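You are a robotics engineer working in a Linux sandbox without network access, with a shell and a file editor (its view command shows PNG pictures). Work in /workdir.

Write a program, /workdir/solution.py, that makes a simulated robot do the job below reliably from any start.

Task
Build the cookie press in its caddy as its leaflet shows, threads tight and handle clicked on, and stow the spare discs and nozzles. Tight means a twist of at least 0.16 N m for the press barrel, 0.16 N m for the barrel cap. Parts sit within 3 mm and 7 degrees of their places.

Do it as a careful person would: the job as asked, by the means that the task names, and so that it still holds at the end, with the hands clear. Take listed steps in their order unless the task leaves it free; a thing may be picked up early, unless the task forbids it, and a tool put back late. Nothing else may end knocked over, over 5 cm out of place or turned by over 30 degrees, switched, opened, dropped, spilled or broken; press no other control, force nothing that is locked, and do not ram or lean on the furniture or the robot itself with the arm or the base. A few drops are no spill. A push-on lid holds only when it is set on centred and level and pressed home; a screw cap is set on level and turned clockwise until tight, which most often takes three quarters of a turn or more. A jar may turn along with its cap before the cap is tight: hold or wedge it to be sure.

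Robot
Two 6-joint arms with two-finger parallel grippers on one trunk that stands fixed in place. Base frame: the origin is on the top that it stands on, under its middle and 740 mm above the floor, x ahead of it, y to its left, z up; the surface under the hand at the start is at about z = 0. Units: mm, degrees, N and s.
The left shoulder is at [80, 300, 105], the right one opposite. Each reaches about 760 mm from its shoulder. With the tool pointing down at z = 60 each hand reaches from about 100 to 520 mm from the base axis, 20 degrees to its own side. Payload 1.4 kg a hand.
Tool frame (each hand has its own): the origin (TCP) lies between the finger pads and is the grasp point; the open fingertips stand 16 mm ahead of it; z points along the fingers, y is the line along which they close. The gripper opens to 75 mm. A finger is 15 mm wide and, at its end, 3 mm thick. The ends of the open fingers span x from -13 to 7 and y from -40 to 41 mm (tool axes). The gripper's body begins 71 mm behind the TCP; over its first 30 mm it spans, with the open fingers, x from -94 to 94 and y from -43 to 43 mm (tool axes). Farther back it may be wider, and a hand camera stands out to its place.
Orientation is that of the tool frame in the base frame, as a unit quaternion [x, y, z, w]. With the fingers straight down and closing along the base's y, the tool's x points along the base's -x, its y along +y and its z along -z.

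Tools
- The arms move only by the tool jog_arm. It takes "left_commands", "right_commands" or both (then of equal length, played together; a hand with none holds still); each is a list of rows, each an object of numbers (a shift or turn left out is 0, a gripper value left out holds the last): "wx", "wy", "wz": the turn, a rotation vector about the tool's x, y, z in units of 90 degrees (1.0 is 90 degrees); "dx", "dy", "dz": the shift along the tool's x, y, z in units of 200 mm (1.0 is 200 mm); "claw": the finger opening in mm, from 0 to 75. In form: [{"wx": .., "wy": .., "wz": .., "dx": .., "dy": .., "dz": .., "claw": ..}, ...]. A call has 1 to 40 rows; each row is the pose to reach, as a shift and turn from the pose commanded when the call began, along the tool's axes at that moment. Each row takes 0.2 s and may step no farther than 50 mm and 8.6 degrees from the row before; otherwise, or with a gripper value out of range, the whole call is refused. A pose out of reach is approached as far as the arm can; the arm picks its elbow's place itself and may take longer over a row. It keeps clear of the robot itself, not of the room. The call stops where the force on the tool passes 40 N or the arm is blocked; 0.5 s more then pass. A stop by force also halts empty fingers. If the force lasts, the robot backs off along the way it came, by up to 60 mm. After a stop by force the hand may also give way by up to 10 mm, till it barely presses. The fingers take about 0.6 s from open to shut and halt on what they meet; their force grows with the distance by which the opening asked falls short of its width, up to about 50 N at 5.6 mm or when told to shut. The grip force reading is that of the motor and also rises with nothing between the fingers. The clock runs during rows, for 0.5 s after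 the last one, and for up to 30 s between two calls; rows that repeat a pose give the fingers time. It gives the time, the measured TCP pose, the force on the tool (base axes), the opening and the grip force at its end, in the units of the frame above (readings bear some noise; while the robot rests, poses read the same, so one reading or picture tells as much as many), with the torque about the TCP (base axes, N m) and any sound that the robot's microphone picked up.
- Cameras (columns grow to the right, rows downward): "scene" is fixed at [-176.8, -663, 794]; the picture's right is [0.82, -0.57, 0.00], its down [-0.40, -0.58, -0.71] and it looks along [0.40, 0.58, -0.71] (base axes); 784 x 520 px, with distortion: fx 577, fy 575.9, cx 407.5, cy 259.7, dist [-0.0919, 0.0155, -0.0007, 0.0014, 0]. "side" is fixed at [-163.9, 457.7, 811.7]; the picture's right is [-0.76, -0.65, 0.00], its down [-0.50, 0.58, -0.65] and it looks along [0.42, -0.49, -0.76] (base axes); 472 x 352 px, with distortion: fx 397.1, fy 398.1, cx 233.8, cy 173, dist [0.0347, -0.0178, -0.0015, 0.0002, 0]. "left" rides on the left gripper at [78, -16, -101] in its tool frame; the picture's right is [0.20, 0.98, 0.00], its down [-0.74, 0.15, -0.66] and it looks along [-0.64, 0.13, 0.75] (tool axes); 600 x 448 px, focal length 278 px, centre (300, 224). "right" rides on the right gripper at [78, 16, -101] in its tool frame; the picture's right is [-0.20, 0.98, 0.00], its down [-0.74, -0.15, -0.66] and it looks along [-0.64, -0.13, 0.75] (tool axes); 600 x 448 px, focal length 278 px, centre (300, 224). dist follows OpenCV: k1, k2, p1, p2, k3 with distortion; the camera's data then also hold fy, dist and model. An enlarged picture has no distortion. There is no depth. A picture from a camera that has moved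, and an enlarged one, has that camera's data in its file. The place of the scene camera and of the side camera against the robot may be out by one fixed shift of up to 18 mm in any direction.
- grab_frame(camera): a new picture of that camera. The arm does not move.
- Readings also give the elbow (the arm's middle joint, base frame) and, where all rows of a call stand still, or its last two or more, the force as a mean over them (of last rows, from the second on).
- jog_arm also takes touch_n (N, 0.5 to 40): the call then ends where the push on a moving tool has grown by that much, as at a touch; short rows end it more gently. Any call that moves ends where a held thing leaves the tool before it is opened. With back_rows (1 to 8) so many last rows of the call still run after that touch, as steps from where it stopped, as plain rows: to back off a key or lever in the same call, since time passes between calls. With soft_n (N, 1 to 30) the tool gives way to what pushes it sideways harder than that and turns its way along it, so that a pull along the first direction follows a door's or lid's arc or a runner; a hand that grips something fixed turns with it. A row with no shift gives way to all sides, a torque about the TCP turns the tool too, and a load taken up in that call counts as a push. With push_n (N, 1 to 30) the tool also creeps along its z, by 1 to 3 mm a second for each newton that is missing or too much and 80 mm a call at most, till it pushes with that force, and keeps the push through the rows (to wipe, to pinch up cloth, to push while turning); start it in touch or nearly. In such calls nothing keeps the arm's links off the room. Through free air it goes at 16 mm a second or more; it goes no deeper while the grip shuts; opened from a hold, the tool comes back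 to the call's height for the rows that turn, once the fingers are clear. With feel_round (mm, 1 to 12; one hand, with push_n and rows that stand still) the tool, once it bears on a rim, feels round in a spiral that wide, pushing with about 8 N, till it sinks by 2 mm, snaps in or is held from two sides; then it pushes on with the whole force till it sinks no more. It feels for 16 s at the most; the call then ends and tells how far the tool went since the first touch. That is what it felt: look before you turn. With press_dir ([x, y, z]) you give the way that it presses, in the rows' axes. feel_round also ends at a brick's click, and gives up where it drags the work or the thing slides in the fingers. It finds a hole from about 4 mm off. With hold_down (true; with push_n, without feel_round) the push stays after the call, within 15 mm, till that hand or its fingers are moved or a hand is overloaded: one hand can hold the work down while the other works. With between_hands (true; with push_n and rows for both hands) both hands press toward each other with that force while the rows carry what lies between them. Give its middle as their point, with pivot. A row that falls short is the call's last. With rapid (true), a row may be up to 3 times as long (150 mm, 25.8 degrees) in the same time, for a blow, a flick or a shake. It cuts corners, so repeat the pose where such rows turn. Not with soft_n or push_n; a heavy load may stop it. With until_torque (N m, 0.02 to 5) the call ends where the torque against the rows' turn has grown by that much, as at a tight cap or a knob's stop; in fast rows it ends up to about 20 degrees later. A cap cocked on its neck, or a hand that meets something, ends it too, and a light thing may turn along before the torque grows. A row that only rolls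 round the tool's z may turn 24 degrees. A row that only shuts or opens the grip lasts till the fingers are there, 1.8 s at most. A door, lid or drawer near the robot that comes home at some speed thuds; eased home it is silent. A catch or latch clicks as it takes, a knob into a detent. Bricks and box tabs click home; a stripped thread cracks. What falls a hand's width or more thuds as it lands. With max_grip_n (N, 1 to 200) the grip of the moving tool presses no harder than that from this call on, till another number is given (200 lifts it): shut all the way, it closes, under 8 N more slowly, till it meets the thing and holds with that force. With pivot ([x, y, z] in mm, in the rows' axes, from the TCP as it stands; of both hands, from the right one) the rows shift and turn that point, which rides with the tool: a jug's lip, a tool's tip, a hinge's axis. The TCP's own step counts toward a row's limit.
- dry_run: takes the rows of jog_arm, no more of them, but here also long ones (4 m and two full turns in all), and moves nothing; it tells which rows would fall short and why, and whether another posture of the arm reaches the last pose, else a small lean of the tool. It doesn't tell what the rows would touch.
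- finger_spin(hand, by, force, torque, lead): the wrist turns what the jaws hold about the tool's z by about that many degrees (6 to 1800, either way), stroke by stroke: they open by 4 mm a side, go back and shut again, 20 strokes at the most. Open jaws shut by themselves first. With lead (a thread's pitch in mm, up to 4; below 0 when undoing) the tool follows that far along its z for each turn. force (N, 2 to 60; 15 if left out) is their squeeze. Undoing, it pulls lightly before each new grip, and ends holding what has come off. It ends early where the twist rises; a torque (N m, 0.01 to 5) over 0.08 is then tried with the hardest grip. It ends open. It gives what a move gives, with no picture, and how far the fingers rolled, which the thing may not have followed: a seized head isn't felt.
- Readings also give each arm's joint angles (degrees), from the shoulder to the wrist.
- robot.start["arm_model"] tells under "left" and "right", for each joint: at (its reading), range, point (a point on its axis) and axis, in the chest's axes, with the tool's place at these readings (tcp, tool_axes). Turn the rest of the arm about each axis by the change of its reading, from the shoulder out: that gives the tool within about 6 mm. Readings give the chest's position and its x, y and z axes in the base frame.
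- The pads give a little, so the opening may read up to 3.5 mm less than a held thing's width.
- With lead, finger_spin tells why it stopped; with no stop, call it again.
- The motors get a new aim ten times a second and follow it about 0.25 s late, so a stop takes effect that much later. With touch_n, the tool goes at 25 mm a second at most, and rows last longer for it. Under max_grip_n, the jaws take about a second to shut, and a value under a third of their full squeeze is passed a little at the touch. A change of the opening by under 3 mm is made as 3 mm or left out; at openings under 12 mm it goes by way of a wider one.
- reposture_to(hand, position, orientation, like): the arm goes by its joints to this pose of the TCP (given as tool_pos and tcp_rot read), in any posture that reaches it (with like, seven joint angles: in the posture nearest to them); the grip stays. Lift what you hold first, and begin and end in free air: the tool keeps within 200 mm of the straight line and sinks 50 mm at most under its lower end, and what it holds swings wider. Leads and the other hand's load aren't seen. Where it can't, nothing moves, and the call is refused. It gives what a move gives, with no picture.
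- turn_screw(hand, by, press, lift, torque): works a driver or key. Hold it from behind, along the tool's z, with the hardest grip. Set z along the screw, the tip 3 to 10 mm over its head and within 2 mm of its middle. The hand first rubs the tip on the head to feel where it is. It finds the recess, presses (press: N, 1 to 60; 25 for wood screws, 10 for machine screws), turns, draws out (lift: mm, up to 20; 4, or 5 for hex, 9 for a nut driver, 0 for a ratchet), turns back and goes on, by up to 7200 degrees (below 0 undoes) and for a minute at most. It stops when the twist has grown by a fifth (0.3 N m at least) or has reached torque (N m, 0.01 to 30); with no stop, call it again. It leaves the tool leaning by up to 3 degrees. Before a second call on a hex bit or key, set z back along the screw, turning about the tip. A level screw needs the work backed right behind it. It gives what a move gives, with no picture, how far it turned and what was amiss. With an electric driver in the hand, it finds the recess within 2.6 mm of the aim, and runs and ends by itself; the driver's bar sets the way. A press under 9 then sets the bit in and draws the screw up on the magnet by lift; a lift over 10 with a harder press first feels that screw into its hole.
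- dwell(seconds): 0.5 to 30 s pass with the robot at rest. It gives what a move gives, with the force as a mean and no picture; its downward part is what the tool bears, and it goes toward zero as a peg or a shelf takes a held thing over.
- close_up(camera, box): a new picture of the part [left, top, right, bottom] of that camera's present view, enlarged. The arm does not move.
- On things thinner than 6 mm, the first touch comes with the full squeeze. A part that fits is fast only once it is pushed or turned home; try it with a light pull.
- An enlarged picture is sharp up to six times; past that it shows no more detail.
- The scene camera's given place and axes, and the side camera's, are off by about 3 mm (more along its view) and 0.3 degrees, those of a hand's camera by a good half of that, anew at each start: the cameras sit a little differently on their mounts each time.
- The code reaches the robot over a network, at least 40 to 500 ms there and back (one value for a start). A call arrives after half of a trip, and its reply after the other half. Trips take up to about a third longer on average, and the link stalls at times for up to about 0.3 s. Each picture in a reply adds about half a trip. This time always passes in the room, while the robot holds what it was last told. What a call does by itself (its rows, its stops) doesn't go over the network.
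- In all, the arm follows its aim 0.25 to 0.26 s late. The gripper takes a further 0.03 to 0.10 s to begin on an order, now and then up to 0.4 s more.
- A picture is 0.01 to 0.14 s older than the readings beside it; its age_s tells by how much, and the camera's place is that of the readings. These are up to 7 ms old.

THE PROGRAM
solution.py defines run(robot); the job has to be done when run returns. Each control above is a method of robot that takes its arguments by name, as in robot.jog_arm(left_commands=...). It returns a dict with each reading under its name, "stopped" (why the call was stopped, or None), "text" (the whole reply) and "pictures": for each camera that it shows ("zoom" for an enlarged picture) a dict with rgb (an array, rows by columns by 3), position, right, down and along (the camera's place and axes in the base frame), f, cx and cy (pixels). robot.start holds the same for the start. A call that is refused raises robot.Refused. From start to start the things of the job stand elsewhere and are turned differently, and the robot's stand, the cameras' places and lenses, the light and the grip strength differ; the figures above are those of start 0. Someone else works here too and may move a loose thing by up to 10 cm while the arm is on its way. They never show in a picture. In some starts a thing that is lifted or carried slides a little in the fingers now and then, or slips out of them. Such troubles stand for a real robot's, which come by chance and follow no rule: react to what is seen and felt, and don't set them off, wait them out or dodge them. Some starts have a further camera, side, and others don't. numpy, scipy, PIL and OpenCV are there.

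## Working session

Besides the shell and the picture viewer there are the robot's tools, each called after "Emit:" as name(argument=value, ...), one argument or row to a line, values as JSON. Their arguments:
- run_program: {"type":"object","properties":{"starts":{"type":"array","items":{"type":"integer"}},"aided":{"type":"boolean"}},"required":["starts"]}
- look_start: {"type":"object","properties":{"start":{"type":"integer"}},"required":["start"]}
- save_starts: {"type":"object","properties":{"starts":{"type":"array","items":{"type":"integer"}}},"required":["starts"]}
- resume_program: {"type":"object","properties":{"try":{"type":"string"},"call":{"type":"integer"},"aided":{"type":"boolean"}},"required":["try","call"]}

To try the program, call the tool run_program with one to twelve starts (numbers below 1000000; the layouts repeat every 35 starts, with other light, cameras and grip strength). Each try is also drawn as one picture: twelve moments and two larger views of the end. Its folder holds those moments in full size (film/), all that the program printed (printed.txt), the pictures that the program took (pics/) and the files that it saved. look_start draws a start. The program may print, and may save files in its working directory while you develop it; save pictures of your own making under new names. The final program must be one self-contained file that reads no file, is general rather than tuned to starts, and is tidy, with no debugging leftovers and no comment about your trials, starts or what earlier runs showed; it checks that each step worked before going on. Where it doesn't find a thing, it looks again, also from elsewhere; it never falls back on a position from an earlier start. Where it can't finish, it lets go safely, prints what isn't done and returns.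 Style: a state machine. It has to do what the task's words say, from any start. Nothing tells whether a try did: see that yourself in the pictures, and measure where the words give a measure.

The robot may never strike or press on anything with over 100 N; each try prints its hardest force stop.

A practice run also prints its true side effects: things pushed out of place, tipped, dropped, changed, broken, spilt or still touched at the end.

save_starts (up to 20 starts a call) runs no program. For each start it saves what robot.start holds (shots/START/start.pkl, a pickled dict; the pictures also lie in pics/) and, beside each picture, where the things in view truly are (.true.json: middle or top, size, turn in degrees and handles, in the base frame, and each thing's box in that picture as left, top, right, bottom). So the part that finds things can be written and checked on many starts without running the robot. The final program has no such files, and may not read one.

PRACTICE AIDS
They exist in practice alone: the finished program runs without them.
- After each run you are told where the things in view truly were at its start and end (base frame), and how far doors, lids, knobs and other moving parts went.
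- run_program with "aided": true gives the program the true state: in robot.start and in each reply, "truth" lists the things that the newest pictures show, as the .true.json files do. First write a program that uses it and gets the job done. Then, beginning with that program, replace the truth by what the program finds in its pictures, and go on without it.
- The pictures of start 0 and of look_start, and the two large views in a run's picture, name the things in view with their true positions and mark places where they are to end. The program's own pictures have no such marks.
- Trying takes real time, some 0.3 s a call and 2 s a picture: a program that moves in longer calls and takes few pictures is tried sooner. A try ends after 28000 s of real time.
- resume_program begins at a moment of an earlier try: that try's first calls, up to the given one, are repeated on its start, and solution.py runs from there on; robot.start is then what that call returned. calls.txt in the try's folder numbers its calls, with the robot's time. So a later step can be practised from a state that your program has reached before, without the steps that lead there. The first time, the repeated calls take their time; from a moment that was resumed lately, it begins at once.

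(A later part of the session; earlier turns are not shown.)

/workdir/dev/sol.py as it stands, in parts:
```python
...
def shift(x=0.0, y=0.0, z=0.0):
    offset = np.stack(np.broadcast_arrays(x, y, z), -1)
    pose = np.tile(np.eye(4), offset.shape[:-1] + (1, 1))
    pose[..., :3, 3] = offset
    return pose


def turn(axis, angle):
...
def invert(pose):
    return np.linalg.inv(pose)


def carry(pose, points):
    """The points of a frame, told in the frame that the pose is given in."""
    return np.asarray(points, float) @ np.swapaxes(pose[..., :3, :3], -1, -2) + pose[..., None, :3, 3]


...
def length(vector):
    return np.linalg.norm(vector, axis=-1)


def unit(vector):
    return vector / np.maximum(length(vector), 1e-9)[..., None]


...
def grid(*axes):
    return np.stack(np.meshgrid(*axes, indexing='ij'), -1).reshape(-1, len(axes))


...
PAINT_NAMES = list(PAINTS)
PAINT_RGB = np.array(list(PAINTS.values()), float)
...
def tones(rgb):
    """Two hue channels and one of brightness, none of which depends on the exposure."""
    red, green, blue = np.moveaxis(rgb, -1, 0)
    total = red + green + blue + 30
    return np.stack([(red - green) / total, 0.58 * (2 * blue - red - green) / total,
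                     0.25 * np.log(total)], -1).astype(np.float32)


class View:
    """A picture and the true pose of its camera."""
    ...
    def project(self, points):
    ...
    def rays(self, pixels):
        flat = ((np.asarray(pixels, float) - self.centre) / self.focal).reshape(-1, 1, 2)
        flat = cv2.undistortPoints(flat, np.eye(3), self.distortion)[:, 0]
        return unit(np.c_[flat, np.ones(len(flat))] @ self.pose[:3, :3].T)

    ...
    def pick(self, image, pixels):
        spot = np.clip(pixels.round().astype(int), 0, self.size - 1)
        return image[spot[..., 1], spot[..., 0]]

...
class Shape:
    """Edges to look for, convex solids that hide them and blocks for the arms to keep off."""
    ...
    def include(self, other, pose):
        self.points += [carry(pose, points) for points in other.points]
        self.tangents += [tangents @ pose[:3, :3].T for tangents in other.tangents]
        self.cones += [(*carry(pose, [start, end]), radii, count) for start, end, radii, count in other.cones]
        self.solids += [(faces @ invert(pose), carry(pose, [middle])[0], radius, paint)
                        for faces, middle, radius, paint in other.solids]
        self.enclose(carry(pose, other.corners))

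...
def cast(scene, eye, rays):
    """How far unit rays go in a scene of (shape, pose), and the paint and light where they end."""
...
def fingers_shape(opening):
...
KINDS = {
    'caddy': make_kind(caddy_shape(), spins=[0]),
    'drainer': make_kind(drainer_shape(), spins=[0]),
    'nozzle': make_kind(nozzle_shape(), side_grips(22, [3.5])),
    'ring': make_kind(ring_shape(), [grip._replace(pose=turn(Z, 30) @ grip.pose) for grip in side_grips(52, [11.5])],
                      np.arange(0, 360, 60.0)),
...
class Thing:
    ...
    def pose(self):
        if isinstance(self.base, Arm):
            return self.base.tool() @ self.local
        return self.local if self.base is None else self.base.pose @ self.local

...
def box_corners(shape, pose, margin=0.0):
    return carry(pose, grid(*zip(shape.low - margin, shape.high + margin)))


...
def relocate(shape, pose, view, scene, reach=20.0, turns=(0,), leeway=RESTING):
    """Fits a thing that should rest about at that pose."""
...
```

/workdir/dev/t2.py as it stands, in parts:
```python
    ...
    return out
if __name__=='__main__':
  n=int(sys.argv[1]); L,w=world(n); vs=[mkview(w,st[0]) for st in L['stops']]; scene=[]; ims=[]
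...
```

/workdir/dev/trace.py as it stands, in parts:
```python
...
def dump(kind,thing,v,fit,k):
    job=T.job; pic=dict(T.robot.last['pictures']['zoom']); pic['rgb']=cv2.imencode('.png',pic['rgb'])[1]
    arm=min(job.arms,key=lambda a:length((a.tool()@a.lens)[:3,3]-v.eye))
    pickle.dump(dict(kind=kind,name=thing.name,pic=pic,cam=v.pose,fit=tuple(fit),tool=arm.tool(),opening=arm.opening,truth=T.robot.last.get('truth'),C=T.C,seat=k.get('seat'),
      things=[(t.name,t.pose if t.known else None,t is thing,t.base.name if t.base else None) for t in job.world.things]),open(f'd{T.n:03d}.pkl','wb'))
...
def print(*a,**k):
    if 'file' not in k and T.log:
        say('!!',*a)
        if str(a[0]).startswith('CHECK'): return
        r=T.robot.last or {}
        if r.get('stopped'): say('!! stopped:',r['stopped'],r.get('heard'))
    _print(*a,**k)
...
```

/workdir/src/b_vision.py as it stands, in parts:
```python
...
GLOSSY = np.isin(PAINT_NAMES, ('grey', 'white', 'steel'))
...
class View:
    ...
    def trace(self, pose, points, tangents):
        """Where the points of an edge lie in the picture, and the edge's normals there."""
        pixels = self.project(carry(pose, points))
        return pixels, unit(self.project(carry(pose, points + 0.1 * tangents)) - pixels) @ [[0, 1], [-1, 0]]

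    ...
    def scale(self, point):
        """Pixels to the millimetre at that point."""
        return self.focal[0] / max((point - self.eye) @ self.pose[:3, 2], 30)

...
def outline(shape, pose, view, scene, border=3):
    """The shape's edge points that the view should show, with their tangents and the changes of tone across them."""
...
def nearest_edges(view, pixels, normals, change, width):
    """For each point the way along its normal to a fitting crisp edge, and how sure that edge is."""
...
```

View /workdir/dev/m.png

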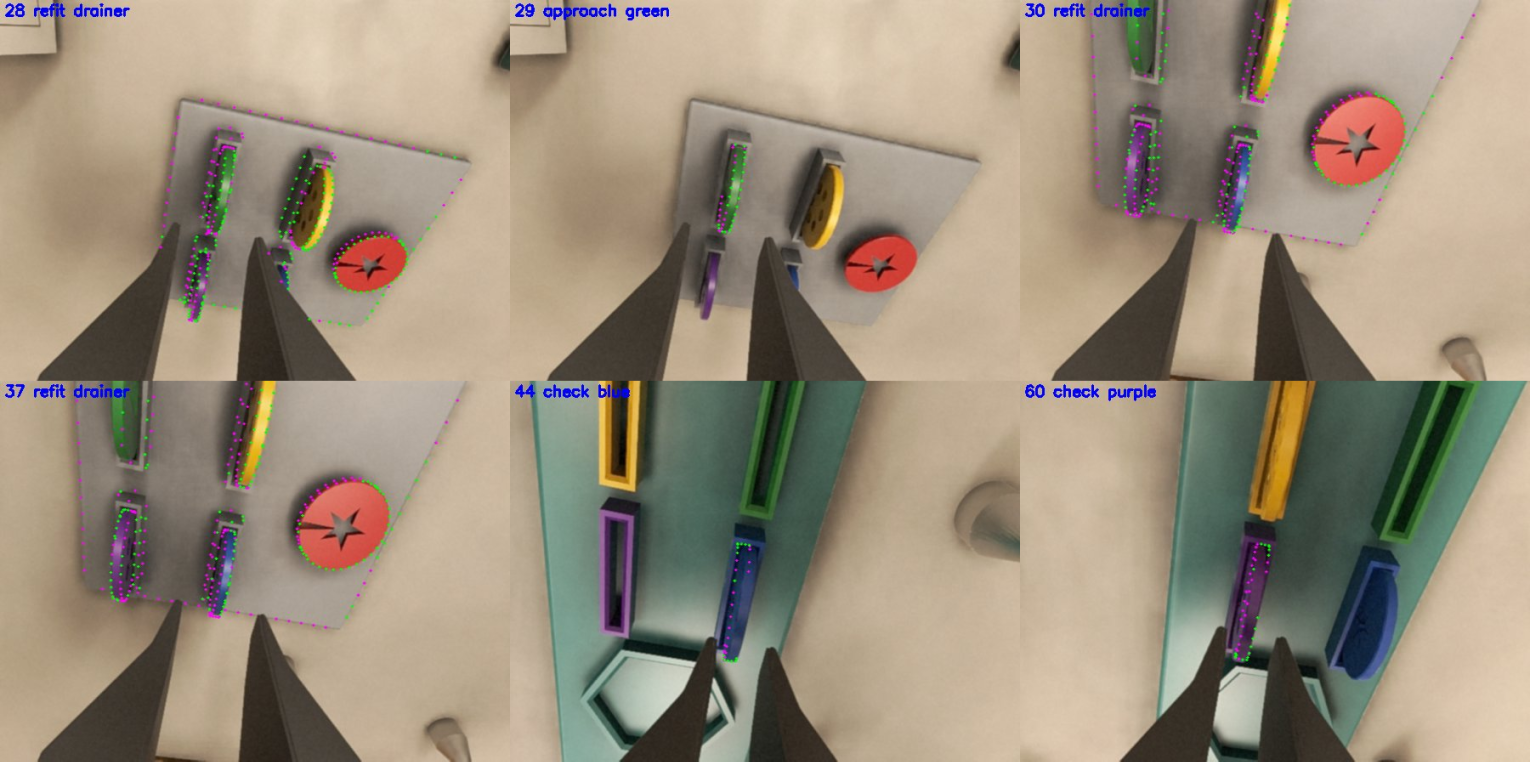

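```bash
cd /workdir; grep -v -E 'spot|calibrate|CHECKP|== (choose|release|grasp|check|insert|bring|approach|recover|seek)|refit caddy m=0.[5-9]|down (5|0).0' runs/022_start19/log.txt | cut -c1-150 | awk '$1>=0' | sed 's/  */ /g' | head -130
```

```text
0 == wake green t=0.0 real=1
4 == find_caddy green t=11.8 real=8
28 == take_stock green t=None real=70
66 plan green left lean 90 final 10 from [413.6 451. 26. ]
69 [23] refit drainer m=0.52 moved [ 0.1 1.7 -1.8 0.8 0.3 -0.2] 
69 [24] approach green m=0.53 moved [-0. -1.5 -2.9] err [-1.2 0.3 -2.9] tilt 90 incaddy [-248. 102.1 26. ]
74 grasp 3.0 [ 0.3 0.2 -1.5 0.1 0.2 0.3]
77 [26] in hand green m=0.45 moved [ 0.2 0.1 0.7 -0. 0.6 -0.4] err [ 0.6 -1.3 -1.6] tilt 90 incaddy [-122. 22.4 71. ]
77 [27] slid green m=0.43 moved [ 0. 0.7 2.1 5. 0.6 -0.2] err [ 0.4 -0.7 -0.2] tilt 90 incaddy [-122. 22.4 71. ]
88 down -5.0 [ 0.3 0.2 -1.2 -0.1 -0.2 -0.1] [-0.3 -0.6 0.7] 
92 [30] check green m=0.46 off [ 0.5 2.8 0.9 -0. 0.1 -0.6] err [1.3 1. 0.6] tilt 91 incaddy [-119.9 23.3 34. ]
92 plan blue left lean 90 final 17 from [368.5 512.3 26. ]
94 [31] refit drainer m=0.54 moved [-1.5 0.9 -1.7 0.7 0.2 0.4] 
94 [32] approach blue m=0.60 moved [-0.8 0.8 -2.2] err [-1.2 4.9 -2.2] tilt 90 incaddy [-309.4 57.3 26. ]
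104 grasp 3.0 [ 1.3 1. 0.5 0.1 -0.1 -0. ]
107 [34] in hand blue m=0.50 moved [ 0.5 -0.3 0.9 -0. 0.5 -0.1] err [ 1.4 -1.2 -2.8] tilt 90 incaddy [-65.9 23.5 72. ]
107 [35] slid blue m=0.55 moved [ 0.1 0.5 2.6 20. 1.4 0. ] err [ 1. -0.4 -1.2] tilt 90 incaddy [-65.9 23.5 72. ]
117 down -5.0 [ 0.8 -0.1 -2.6 0.2 0.2 -0.1] [0.3 0. 3. ] 
121 [38] check blue m=0.31 off [ 0.3 3. 1.8 0.3 -5.6 -0.1] err [1. 1.2 1.9] tilt 90 incaddy [-65.9 23.5 34. ]
121 plan yellow left lean 90 final 12 from [367.3 453.3 26. ]
123 [39] refit drainer m=0.55 moved [-0.3 -0. -1.8 0.5 0.4 0.2] 
123 [40] approach yellow m=0.74 moved [ 0.2 -1. -2.4] err [-0.6 3.3 -2.4] tilt 90 incaddy [-249.5 55.1 26. ]
128 grasp 3.0 [-0.5 -0.3 -0.6 0. 0.1 -0.1]
131 [42] in hand yellow m=0.57 moved [ 0.2 1.6 0.6 -0. 0.4 -0.3] err [ 0.8 -1.7 -2.4] tilt 90 incaddy [-121.2 -20.7 71. ]
131 [43] slid yellow m=0.63 moved [-0.3 2.7 3.4 20. 1.2 -0.4] err [ 0.4 -0.6 0.3] tilt 90 incaddy [-121.2 -20.7 71. ]
137 down -5.0 [ 0.8 -0.2 -2.8 0.1 0. -0. ] [-0.6 0.8 4.4] 
141 [46] check yellow m=0.46 off [ 0.3 -1.1 -0.1 0.1 -2.3 0.2] err [ 1.5 -0.3 0.4] tilt 90 incaddy [-117.3 -20.9 34. ]
141 plan purple left lean 90 final 18 from [411.4 513.9 26. ]
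143 [47] refit drainer m=0.52 moved [-0.4 -1.3 -0.8 -0.2 -0.4 -0.2] 
143 [48] approach purple m=0.38 moved [-1.6 -1. -0.1] err [-1.7 1.5 -0.1] tilt 90 incaddy [-308.2 100.3 26. ]
143 !! Setback: the purple part is not where it was
245 plan nozzle left lean 0 final 8 from [162.8 210. 0. ]
247 [49] approach nozzle m=0.76 moved [-2.2 4.1 -0.2] err [-0.1 0.1 -0.2] tilt 0 incaddy [ -23.6 -163. 20. ]
252 grasp 20.7 [-0. -0. -0. -0.1 -0.1 -0.2]
255 [51] in hand nozzle m=0.69 moved [ 0.3 0. -0.3 0.1 0.3 -0. ] err [ 0. -0.3 -1.4] tilt 0 incaddy [68.3 23.5 87. ]
264 down -5.0 [ 0. -0.5 -0.3 -0.1 -0.1 -0. ] [ 1.4 -1.2 4.6] 
268 [54] check nozzle m=0.74 off [ 0.3 0.3 0. 0.1 0.1 -0. ] err [ 0.7 -0.4 -0.2] tilt 0 incaddy [65.3 23.6 34. ]
268 plan nozzle left lean -30 final 47 from [151.7 300.2 0. ]
270 [55] approach nozzle m=0.81 moved [-4.8 5.3 0.1] err [-2.1 -0.4 0.1] tilt 0 incaddy [-115.1 -170.2 20. ]
280 grasp 20.4 [-0.5 -0.4 -0.1 -0.3 0.4 0.1]
283 [57] in hand nozzle m=0.86 moved [ 0.6 1. 2.2 0.3 0.4 -0. ] err [-0.1 -0.2 1. ] tilt 0 incaddy [ 64.9 -22.4 87. ]
289 down -5.0 [ 0.9 0.8 1.1 0.6 -0.3 -0.1] [ 0.3 -1.4 3.8] 
293 [60] check nozzle m=0.84 off [ 0.1 -0.2 0.6 -0. -0.5 -0.1] err [ 0.7 -0.2 1. ] tilt 0 incaddy [ 65.9 -22.5 34. ]
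293 plan nozzle left lean 0 final 11 from [250.1 584. 0. ]
296 [61] approach nozzle m=0.81 moved [ 1. -0. 0.] err [ 0.8 -0.6 0. ] tilt 0 incaddy [-389.4 -55.7 20. ]
306 grasp 20.7 [-0.1 0.8 -1.1 -0.1 0.2 0.1]
309 [63] in hand nozzle m=0.68 moved [-0.2 0.3 -0.9 0. 0.2 -0. ] err [-0.3 -0.4 -0.7] tilt 0 incaddy [113.4 23.1 88. ]
319 down -5.0 [ 0.6 0.7 -1.2 -0. -0.2 0. ] [ 2.2 -1.9 4.2] 
323 [66] check nozzle m=0.71 off [-0.6 -0.2 -0.1 -0.2 -0. -0.1] err [ 0.4 -0.8 0. ] tilt 0 incaddy [113.4 23.1 34. ]
323 plan nozzle left lean 0 final 8 from [ 66. 521.3 0. ]
325 [67] approach nozzle m=0.75 moved [-0.2 -0.9 -0.2] err [ 0.5 -1.5 -0.2] tilt 0 incaddy [-335.2 -242.8 20. ]
333 grasp 20.7 [ 0. -0.4 -0.7 -0.1 0. 0.1]
336 [69] in hand nozzle m=0.64 moved [-0.2 0.6 -0.2 -0.1 0.1 -0. ] err [ 0.2 -0.5 0.1] tilt 0 incaddy [111.1 -20.8 87. ]
345 down -5.0 [ 0.2 0. 0.1 0.1 0. -0.1] [0.6 0.8 3.5] 
349 [72] check nozzle m=0.76 off [-0. -0.7 -0.1 0.1 -0.1 0. ] err [-0. 0.2 -0.3] tilt 0 incaddy [115. -22. 34.]
349 plan ring right lean 30 final 35 from [ 229.1 -226.6 0. ]
352 [73] approach ring m=0.59 moved [0.6 0.6 2.6] err [1.4 0.1 2.6] tilt 0 incaddy [ 419.6 -115.1 14. ]
357 grasp 50.7 [ 0.3 -0.4 -0.5 0. 0.1 -0.1]
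360 [75] in hand ring m=0.50 moved [ 0.2 -0.3 0.5 -0.1 -0. 0. ] err [0.4 0.3 1.4] tilt 0 incaddy [ 0.9 -2. 61. ]
360 [76] slid ring m=0.50 moved [ 0.1 -0.3 0.5 -0.1 -0. 0. ] err [0.4 0.3 1.5] tilt 0 incaddy [ 0.9 -2. 61. ]
371 down -5.0 [ 0.6 0.3 -0. 0.1 -0. 0.1] [ 0.2 -0.5 1.9] 
375 [79] check ring m=0.43 off [-0.3 -0.1 0.1 0.1 0.1 -1.1] err [-0.2 -0. 1.5] tilt 0 incaddy [-0. 0. 28.]
375 plan red left lean 0 final 39 from [316.4 481.5 18. ]
378 [80] refit drainer m=0.57 moved [-0.8 0.1 -1.5 0.2 0. 0. ] 
378 [81] approach red m=0.72 moved [ 1.3 0.6 -2.1] err [-1.7 2.1 -2.1] tilt 0 incaddy [-283.1 5.8 18. ]
383 grasp 38.4 [ 0.1 0.4 -0.3 -0.1 -0. 0. ]
386 [83] in hand red m=0.75 moved [-0. 0.4 0.4 0.1 -0.4 0. ] err [ 1.4 -0.3 -1.2] tilt 1 incaddy [-0.9 2. 67. ]
394 down -1 [-0.8 0.1 2.8 0. 0.1 -0.1] [1.4 0.1 4.3] 
398 [86] check red m=0.65 off [ 0.1 -0.1 -0.7 -0.2 -0.6 -0. ] err [ 0.2 -0.2 -0.7] tilt 0 incaddy [-0. 0. 41.]
398 plan barrel left lean 50 stop [200. 59.5 0. ] 121 from [214.5 68.2 27.5]
400 [87] approach barrel m=0.79 moved [-1.7 1.7 0.2] err [ 0.4 -1.8 -0.6] tilt 93 incaddy [ 99. -175.4 25. ]
407 grasp 42.0 [ 0.4 0.9 -1.4 -0.1 -0.1 0.2]
410 [88] in hand barrel m=0.77 moved [-0. 0.9 -2.1 0.1 -0.1 -0. ] err [ 1.9 -0.9 0.1] tilt 2 incaddy [ 124.1 -135.7 127. ]
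410 == set_down barrel t=None real=1290
418 plan barrel left lean 10 final 18 from [200. 59.5 0. ]
420 [89] approach barrel m=0.74 moved [-0.2 -2.2 -3.6] err [ 2.9 -1.5 -4.1] tilt 0 incaddy [ 133.2 -133.2 63. ]
426 grasp 42.0 [-0.2 -0.2 -1.8 0.2 0.2 0. ]
429 [91] in hand barrel m=0.76 moved [-0.8 0.9 3.1 0.1 -0.2 0. ] err [ 0. -0.1 -0.1] tilt 0 incaddy [ -0.2 -4. 174. ]
429 == replan barrel t=None real=1339
431 [93] in hand barrel m=0.77 moved [-0.1 0. 0. 0. 0. 0. ] err [ 0.2 0.1 -0.6] tilt 0 incaddy [ -0.1 -1. 175. ]
440 down 0.5 [ 0.3 -0.1 4.9 -0.1 -0.1 -0.1] [ 0.4 -0.9 3.2] 
440 == screw barrel t=949.4 real=1365
441 stroke [ 0. -100. 0.] z 4.0 Tz 0.08 
447 stroke [100. -99. 100.] z 2.0 Tz 0.06 
453 stroke [100. -99. 299.] z 1.4 Tz 0.05 
459 stroke [100. -99. 498.] z -0.8 Tz 0.1 
464 stroke [100. 73. 697.] z -0.6 Tz 0.1 d pose is now the measured one 
470 stroke [100. 99. 725.] z -0.7 Tz 0.03 d pose is now the measured one 
473 !! Setback: the left arm cannot reach there
474 plan barrel left lean 10 final 16 from [325.4 198.7 33. ]
476 [96] approach barrel m=0.77 moved [ 0.3 -0.2 -1.8] err [-0. -0.3 -1.3] tilt 0 incaddy [-0. 0. 95.]
484 grasp 42.0 [-0.5 0.3 -0.6 0. 0.1 0. ]
487 [98] in hand barrel m=0.75 moved [-0.3 0.6 1.3 0.2 0.1 0. ] err [-0.4 -0.6 -0.3] tilt 1 incaddy [ 1. -0.1 172. ]
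497 down 0.5 [ 0.7 -0.2 8.4 -0.1 -0.2 0.2] [ 0.6 -0.1 5.2] 
497 == screw barrel t=1090.4 real=1621
498 stroke [ 0. -97. 0.] z 1.3 Tz 0.43 
503 stroke [100. 100. 97.] z 5.0 Tz 0.04 d pose is now the measured one 
509 stroke [100. 99. 98.] z 5.0 Tz 0.07 d pose is now the measured one 
512 !! Setback: the left arm cannot reach there
513 plan barrel left lean 10 final 16 from [325.3 198.3 33. ]
515 [101] approach barrel m=0.76 moved [-0. -0. -0.7] err [ 0.5 -0.2 -0.2] tilt 0 incaddy [-0.1 -1. 95. ]
515 plan barrel left lean 10 final 16 from [325.1 197.8 33. ]
517 [103] approach barrel m=0.76 moved [-0. -0. -0.8] err [ 0.5 -0.2 -0.3] tilt 0 incaddy [-0.1 -1. 95. ]
517 plan barrel left lean 10 final 16 from [325.2 197.5 33. ]
519 [105] approach barrel m=0.76 moved [ 0. -0.1 -1.2] err [ 0.6 -0.2 -0.7] tilt 0 incaddy [-0.1 -1. 95. ]
519 plan barrel left lean 10 final 16 from [325.2 197.6 33. ]
521 [107] approach barrel m=0.77 moved [ 0.1 -0.1 -1.4] err [ 0.7 -0.2 -0.9] tilt 0 incaddy [-0.1 -1. 95. ]
521 plan barrel left lean 10 final 16 from [325.3 197.6 33. ]
523 [109] approach barrel m=0.77 moved [-0. -0.1 -1.1] err [ 0.5 -0.2 -0.6] tilt 0 incaddy [-0.1 -1. 95. ]
523 plan barrel left lean 10 final 16 from [325.3 197.6 33. ]
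525 [111] approach barrel m=0.77 moved [ 0.1 -0.2 -1.5] err [ 0.7 -0.3 -1. ] tilt 0 incaddy [-0.1 -1. 95. ]
532 grasp 42.0 [ 0.1 -0.1 -0.3 0. -0.2 -0.1]
535 [113] in hand barrel m=0.76 moved [-0.1 0.1 0.6 -0.1 0.2 0. ] err [ 0.3 0. -0.2] tilt 1 incaddy [ 0.9 -1.1 171. ]
542 down 0.5 [-0.6 0.3 2.2 -0.1 -0.4 0.1] [ 0.3 0.1 -0.2] 
542 == screw barrel t=1165.3 real=1720
543 stroke [ 0. -93. 0.] z -1.4 Tz 1.0 
548 stroke [100. 99. 93.] z 5.3 Tz 0.04 d pose is now the measured one 
554 stroke [100. 99. 94.] z 5.2 Tz 0.04 d pose is now the measured one 
557 !! Setback: the left arm cannot reach there
558 plan barrel left lean 10 final 16 from [325.4 198.2 33. ]
560 [116] approach barrel m=0.77 moved [ 0.3 -0.2 -3.1] err [ 0.1 -0.2 -2.6] tilt 0 incaddy [ 0. -0. 95.]
569 grasp 41.7 [ 0.6 -0.3 1.2 -0. -0.1 0. ]
572 [118] in hand barrel m=0.75 moved [-0.6 0.9 2.4 0.3 0. 0. ] err [-0.7 -0.2 -0.2] tilt 1 incaddy [ 0.9 1.1 171. ]
580 down 0.5 [-1.2 0.3 7.3 -0.4 -0.7 -0.1] [-0.1 -0.9 4. ] 
580 == screw barrel t=1228.0 real=1825
581 stroke [ 0. -100. 0.] z 7.9 Tz -0.01 
585 !! Setback: the barrel was not gripped again
596 plan barrel left lean -60 stop [200. 129.5 0. ] 125 from [308. 216. 27.5]
598 [122] approach barrel m=0.47 moved [25.3 -2.9 5.2] err [20.6 3.4 -5.4] tilt 103 incaddy [ -6.2 -73.4 35. ]
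598 !! Setback: the barrel part is not where it was
```

```bash
cd /workdir/dev; cat > e1.py <<'EOF'
import sys,glob,pickle,numpy as np,cv2
from sol import *
np.set_printoptions(suppress=True,linewidth=200,precision=2)
def load(f):
    d=pickle.load(open(f,'rb')); pic=dict(d['pic']); pic['rgb']=cv2.imdecode(pic['rgb'],1); d['view']=View(pic,d['cam']); d['pic']=pic
    me=[t for t in d['things'] if t[2]][0]
    shape=KINDS[d['name']].shape; riders=[]
    if d['name'] in('caddy','drainer'):
        s=Shape(); s.include(shape,np.eye(4))
        for n,p,_,b in d['things']:
            if b==d['name'] and p is not None: s.include(KINDS[n].shape,invert(me[1] if me[1] is not None else d['fit'][0])@p) if me[1] is not None else None
        shape=s
    d['shape']=shape
    d['scene']=[(KINDS[n].shape,p) for n,p,m,b in d['things'] if p is not None and not m and not (b==d['name'])]+[(fingers_shape(d['opening']),d['tool'])]
    return d
def painted(shape,pose,view,scene):
    box=np.clip(view.project(box_corners(shape,pose)),0,view.size-1)
    pixels=grid(*np.linspace(box.min(0),box.max(0),44).T); rays=view.rays(pixels)
    far,paint,_=cast([(shape,pose)],view.eye,rays); own=np.isfinite(far)
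    if not own.any(): return 0.5,{}
    own[own]=far[own]<cast(scene,view.eye,rays[own])[0]
    seen=view.pick(view.tones,pixels[own]); want=tones(PAINT_RGB[paint[own]]); paint=paint[own]
    bright=np.percentile(view.tones[::8,::8,2],85)
    sat=length(want[:,:2]); along=(seen[:,:2]*unit(want[:,:2])).sum(1)
    ok=np.where(sat>0.15,(along>0.3*sat)&(along>0.8*length(seen[:,:2])),length(seen[:,:2])<0.2)
    ok=np.where(paint==PAINT_NAMES.index('black'),ok&(seen[:,2]<bright-0.15),ok)
    per={PAINT_NAMES[p]:(ok[paint==p].mean(),(paint==p).sum()) for p in np.unique(paint)}
    w=np.array([min(n,25) for _,n in per.values()])
    return (np.array([a for a,_ in per.values()])@w+0.5)/(w.sum()+1),per
if __name__=='__main__':
    rng=np.random.default_rng(0); out=[]
    for f in sorted(glob.glob(f'/workdir/runs/{sys.argv[1]}/d*.pkl')):
        d=load(f)
        if d['kind'] not in('refit','approach','check'): continue
        if d['kind']=='refit' and d['name']=='caddy' and rng.random()<0.6: continue
        v,sh,sc=d['view'],d['shape'],d['scene']; pose=d['fit'][0]
        row=[(d['fit'][1],painted(sh,pose,v,sc)[0])]
        for dist in (25,35,60):
            g=shift(*dist*turn(Z,rng.uniform(0,360))[:3,0])@pose
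            fit=relocate(sh,g,v,sc,14,(-3,0,3),(4,4,2,.6,.6,1.5)) if d['kind']=='refit' else relocate(sh,g,v,sc,20 if d['kind']=='approach' else 4)
            if length(fit.pose[:3,3]-pose[:3,3])>4: row.append((fit.match,painted(sh,fit.pose,v,sc)[0]))
        out.append((d['kind'],d['name'],f[-7:-4],row))
    pickle.dump(out,open(f'e1_{sys.argv[1]}.pkl','wb'))
EOF
export OMP_NUM_THREADS=1 OPENBLAS_NUM_THREADS=1; time (python e1.py 022_start4 & python e1.py 022_start19; wait)
cat > e1b.py <<'EOF'
import pickle,glob,numpy as np,collections
G=collections.defaultdict(list)
for f in glob.glob('e1_*.pkl'):
    for k,n,i,row in pickle.load(open(f,'rb')): G[k,'disc' if n in('green','blue','yellow','purple') else n].append(row)
for k,rows in sorted(G.items()):
    t=sorted(r[0] for r in rows)[:5]; f=sorted([x for r in rows for x in r[1:]],key=lambda x:-x[0]*x[1])[:5]
    print(k,len(rows),'T',' '.join('%.2f/%.2f'%x for x in t),'minP %.2f'%min(r[0][1] for r in rows),'| F',' '.join('%.2f/%.2f'%x for x in f))
EOF
python e1b.py
```

```text
('approach', 'barrel') 14 T 0.47/0.98 0.74/0.98 0.75/0.98 0.76/0.98 0.76/0.98 minP 0.97 | F 0.52/0.94 0.50/0.94 0.47/0.98 0.45/0.98 0.44/0.96
('approach', 'disc') 8 T 0.38/0.77 0.50/0.71 0.51/0.58 0.53/0.79 0.54/0.57 minP 0.56 | F 0.32/0.64 0.34/0.54 0.31/0.48 0.38/0.39 0.81/0.08
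('approach', 'nozzle') 8 T 0.70/0.98 0.75/0.98 0.76/0.98 0.76/0.98 0.78/0.98 minP 0.98 | F 0.83/0.93 0.39/0.98 0.36/0.98 0.32/0.98 0.32/0.98
('approach', 'red') 2 T 0.64/0.93 0.72/0.92 minP 0.92 | F 0.14/0.28 0.23/0.02 0.09/0.02 0.05/0.02
('approach', 'ring') 3 T 0.55/0.98 0.59/0.98 0.69/0.98 minP 0.98 | F 0.19/0.80 0.15/0.98 0.13/0.77 0.13/0.71 0.15/0.19
('check', 'disc') 6 T 0.31/0.98 0.37/0.89 0.42/0.98 0.46/0.98 0.46/0.98 minP 0.89 | F 0.56/0.84 0.29/0.71 0.21/0.25 0.16/0.15 0.14/0.13
('check', 'nozzle') 8 T 0.68/0.98 0.70/0.97 0.71/0.72 0.74/0.61 0.74/0.97 minP 0.60 | F 0.36/0.98 0.33/0.98 0.33/0.98 0.33/0.95 0.32/0.93
('check', 'red') 2 T 0.65/0.94 0.77/0.94 minP 0.94 | F 0.18/0.36 0.14/0.40 0.10/0.10 0.09/0.02 0.06/0.02
('check', 'ring') 2 T 0.43/0.96 0.51/0.98 minP 0.96 | F 0.13/0.70 0.11/0.74 0.10/0.67 0.11/0.38 0.10/0.33
('refit', 'caddy') 29 T 0.45/0.87 0.54/0.85 0.55/0.85 0.55/0.78 0.59/0.83 minP 0.65 | F 0.36/0.95 0.33/0.81 0.38/0.67 0.42/0.58 0.45/0.51
('refit', 'drainer') 12 T 0.44/0.88 0.44/0.79 0.45/0.82 0.52/0.85 0.52/0.85 minP 0.72 | F 0.60/0.95 0.32/0.63 0.22/0.81 0.26/0.69 0.24/0.62
real	0m26.951s
user	0m45.544s
sys	0m0.600s
```

```bash
cd /workdir/dev; sed -i 's/row=\[(d\[.fit.\]\[1\],painted(sh,pose,v,sc)\[0\])\]/row=[pose]/; s/row.append((fit.match,painted(sh,fit.pose,v,sc)\[0\]))/row.append(fit.pose)/; s/out.append((d\[.kind.\],d\[.name.\],f\[-7:-4\],row))/out.append((d["kind"],d["name"],f,row))/; s/for dist in (25,35,60)/for dist in (22,28,35,45,60)/; s/if length(fit.pose\[:3,3\]-pose\[:3,3\])>4:/if length(v.project(carry(fit.pose,[sh.middle]))-v.project(carry(pose,[sh.middle])))[0]>4*v.scale(pose[:3,3]):/' e1.py
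export OMP_NUM_THREADS=1 OPENBLAS_NUM_THREADS=1; (python e1.py 022_start4 & python e1.py 022_start19; wait)
cat > e2.py <<'EOF'
from e1 import *
import collections
def feats(shape,pose,view,scene):
    points,tangents,change=outline(shape,pose,view,scene)
    if len(points)<12: return dict.fromkeys(['base','w','wide','wwide','w2wide','p'],0)
    sights=carry(pose,points)-view.eye; rays,depth=unit(sights),length(sights)
    step=np.maximum(1.2/view.focal[0],0.3/depth); aside=step[:,None]*unit(np.cross(rays,tangents@pose[:3,:3].T))
    far,paint,light=cast([(shape,pose)]+scene,view.eye,unit(np.vstack([rays-aside,rays+aside])))
    a,b=tones(PAINT_RGB[paint]*light[:,None]).reshape(2,-1,3); c=length(a-b); gl=GLOSSY[paint].reshape(2,-1).any(0); diff=paint.reshape(2,-1); diff=diff[0]!=diff[1]
    px,n=view.trace(pose,points,tangents); sc=view.scale(pose[:3,3])
    s1=nearest_edges(view,px,n,change,1.0)[1]; s2=nearest_edges(view,px,n,change,max(1,0.4*sc))[1]
    w=np.where(gl,np.where(diff,1,0.5),np.clip(c/0.3,0.2,1)); w2=np.where(diff,1,0.3)
    return dict(base=s1.mean(),w=s1@w/w.sum(),wide=s2.mean(),wwide=s2@w/w.sum(),w2wide=s2@w2/w2.sum(),p=s1@w/w.sum()*painted(shape,pose,view,scene)[0])
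G=collections.defaultdict(list)
for f in glob.glob('e1_*.pkl'):
    for k,n,path,row in pickle.load(open(f,'rb')):
        if '19/d122' in path: continue
        d=load(path); G['disc' if n in('green','blue','yellow','purple') else n].append([feats(d['shape'],p,d['view'],d['scene']) for p in row])
for k,rows in sorted(G.items()):
    print(k,len(rows))
    for key in rows[0][0]:
        t=np.sort([r[0][key] for r in rows]); f=np.sort([x[key] for r in rows for x in r[1:]])[::-1]
        print('   ',key.ljust(7),t[:3],'med %.2f'%np.median(t),'| F',f[:5])
EOF
python e2.py
```

```text
barrel 13
    base    [0.74 0.75 0.76] med 0.76 | F [0.63 0.53 0.53 0.52 0.51]
    w       [0.75 0.75 0.76] med 0.77 | F [0.66 0.56 0.56 0.52 0.5 ]
    wide    [0.74 0.75 0.76] med 0.76 | F [0.63 0.53 0.53 0.52 0.51]
    wwide   [0.75 0.75 0.76] med 0.77 | F [0.66 0.56 0.56 0.52 0.5 ]
    w2wide  [0.75 0.76 0.76] med 0.77 | F [0.67 0.58 0.58 0.53 0.51]
    p       [0.73 0.74 0.74] med 0.75 | F [0.65 0.53 0.53 0.5  0.49]
caddy 39
    base    [0.49 0.5  0.51] med 0.68 | F [0.47 0.41 0.39 0.39 0.39]
    w       [0.54 0.54 0.54] med 0.68 | F [0.48 0.42 0.4  0.4  0.39]
    wide    [0.49 0.51 0.51] med 0.68 | F [0.51 0.48 0.47 0.44 0.43]
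    wwide   [0.54 0.54 0.54] med 0.68 | F [0.5  0.48 0.47 0.46 0.42]
    w2wide  [0.55 0.55 0.56] med 0.69 | F [0.5  0.48 0.47 0.47 0.44]
    p       [0.41 0.43 0.44] med 0.54 | F [0.36 0.34 0.31 0.3  0.3 ]
disc 14
    base    [0.34 0.37 0.37] med 0.48 | F [0.79 0.71 0.52 0.52 0.48]
    w       [0.36 0.36 0.36] med 0.50 | F [0.79 0.71 0.55 0.52 0.43]
    wide    [0.37 0.38 0.39] med 0.51 | F [0.79 0.71 0.54 0.53 0.52]
    wwide   [0.36 0.39 0.39] med 0.53 | F [0.79 0.71 0.6  0.53 0.43]
    w2wide  [0.36 0.39 0.4 ] med 0.54 | F [0.79 0.71 0.6  0.53 0.42]
    p       [0.28 0.29 0.31] med 0.41 | F [0.53 0.47 0.32 0.31 0.25]
drainer 12
    base    [0.44 0.44 0.45] med 0.52 | F [0.38 0.32 0.32 0.31 0.3 ]
    w       [0.47 0.47 0.48] med 0.55 | F [0.32 0.31 0.29 0.26 0.25]
    wide    [0.44 0.44 0.45] med 0.52 | F [0.38 0.32 0.32 0.31 0.3 ]
    wwide   [0.47 0.47 0.48] med 0.55 | F [0.32 0.31 0.29 0.26 0.25]
    w2wide  [0.45 0.45 0.47] med 0.53 | F [0.3  0.29 0.27 0.25 0.23]
    p       [0.35 0.37 0.4 ] med 0.46 | F [0.25 0.22 0.22 0.19 0.18]
nozzle 16
    base    [0.69 0.7  0.71] med 0.76 | F [0.48 0.42 0.36 0.36 0.36]
    w       [0.66 0.71 0.71] med 0.75 | F [0.48 0.41 0.37 0.37 0.34]
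    wide    [0.7  0.73 0.73] med 0.79 | F [0.53 0.5  0.43 0.42 0.42]
    wwide   [0.68 0.73 0.74] med 0.77 | F [0.53 0.49 0.42 0.42 0.41]
    w2wide  [0.66 0.73 0.74] med 0.76 | F [0.53 0.49 0.42 0.42 0.41]
    p       [0.45 0.5  0.51] med 0.72 | F [0.47 0.4  0.36 0.35 0.33]
red 4
    base    [0.65 0.65 0.7 ] med 0.68 | F [0.29 0.22 0.17 0.16 0.15]
    w       [0.65 0.66 0.73] med 0.69 | F [0.29 0.24 0.16 0.16 0.15]
    wide    [0.65 0.68 0.71] med 0.69 | F [0.29 0.23 0.18 0.17 0.17]
    wwide   [0.66 0.68 0.73] med 0.70 | F [0.29 0.25 0.19 0.16 0.15]
    w2wide  [0.67 0.68 0.74] med 0.71 | F [0.29 0.27 0.19 0.16 0.14]
    p       [0.61 0.61 0.67] med 0.64 | F [0.07 0.05 0.04 0.04 0.03]
ring 5
    base    [0.43 0.51 0.55] med 0.55 | F [0.26 0.25 0.22 0.2  0.19]
    w       [0.51 0.54 0.57] med 0.57 | F [0.29 0.28 0.24 0.2  0.18]
    wide    [0.46 0.52 0.55] med 0.55 | F [0.3  0.25 0.25 0.22 0.19]
    wwide   [0.54 0.55 0.57] med 0.57 | F [0.34 0.3  0.28 0.2  0.19]
    w2wide  [0.56 0.57 0.57] med 0.57 | F [0.35 0.31 0.3  0.2  0.2 ]
    p       [0.49 0.53 0.56] med 0.56 | F [0.27 0.21 0.19 0.19 0.11]
```

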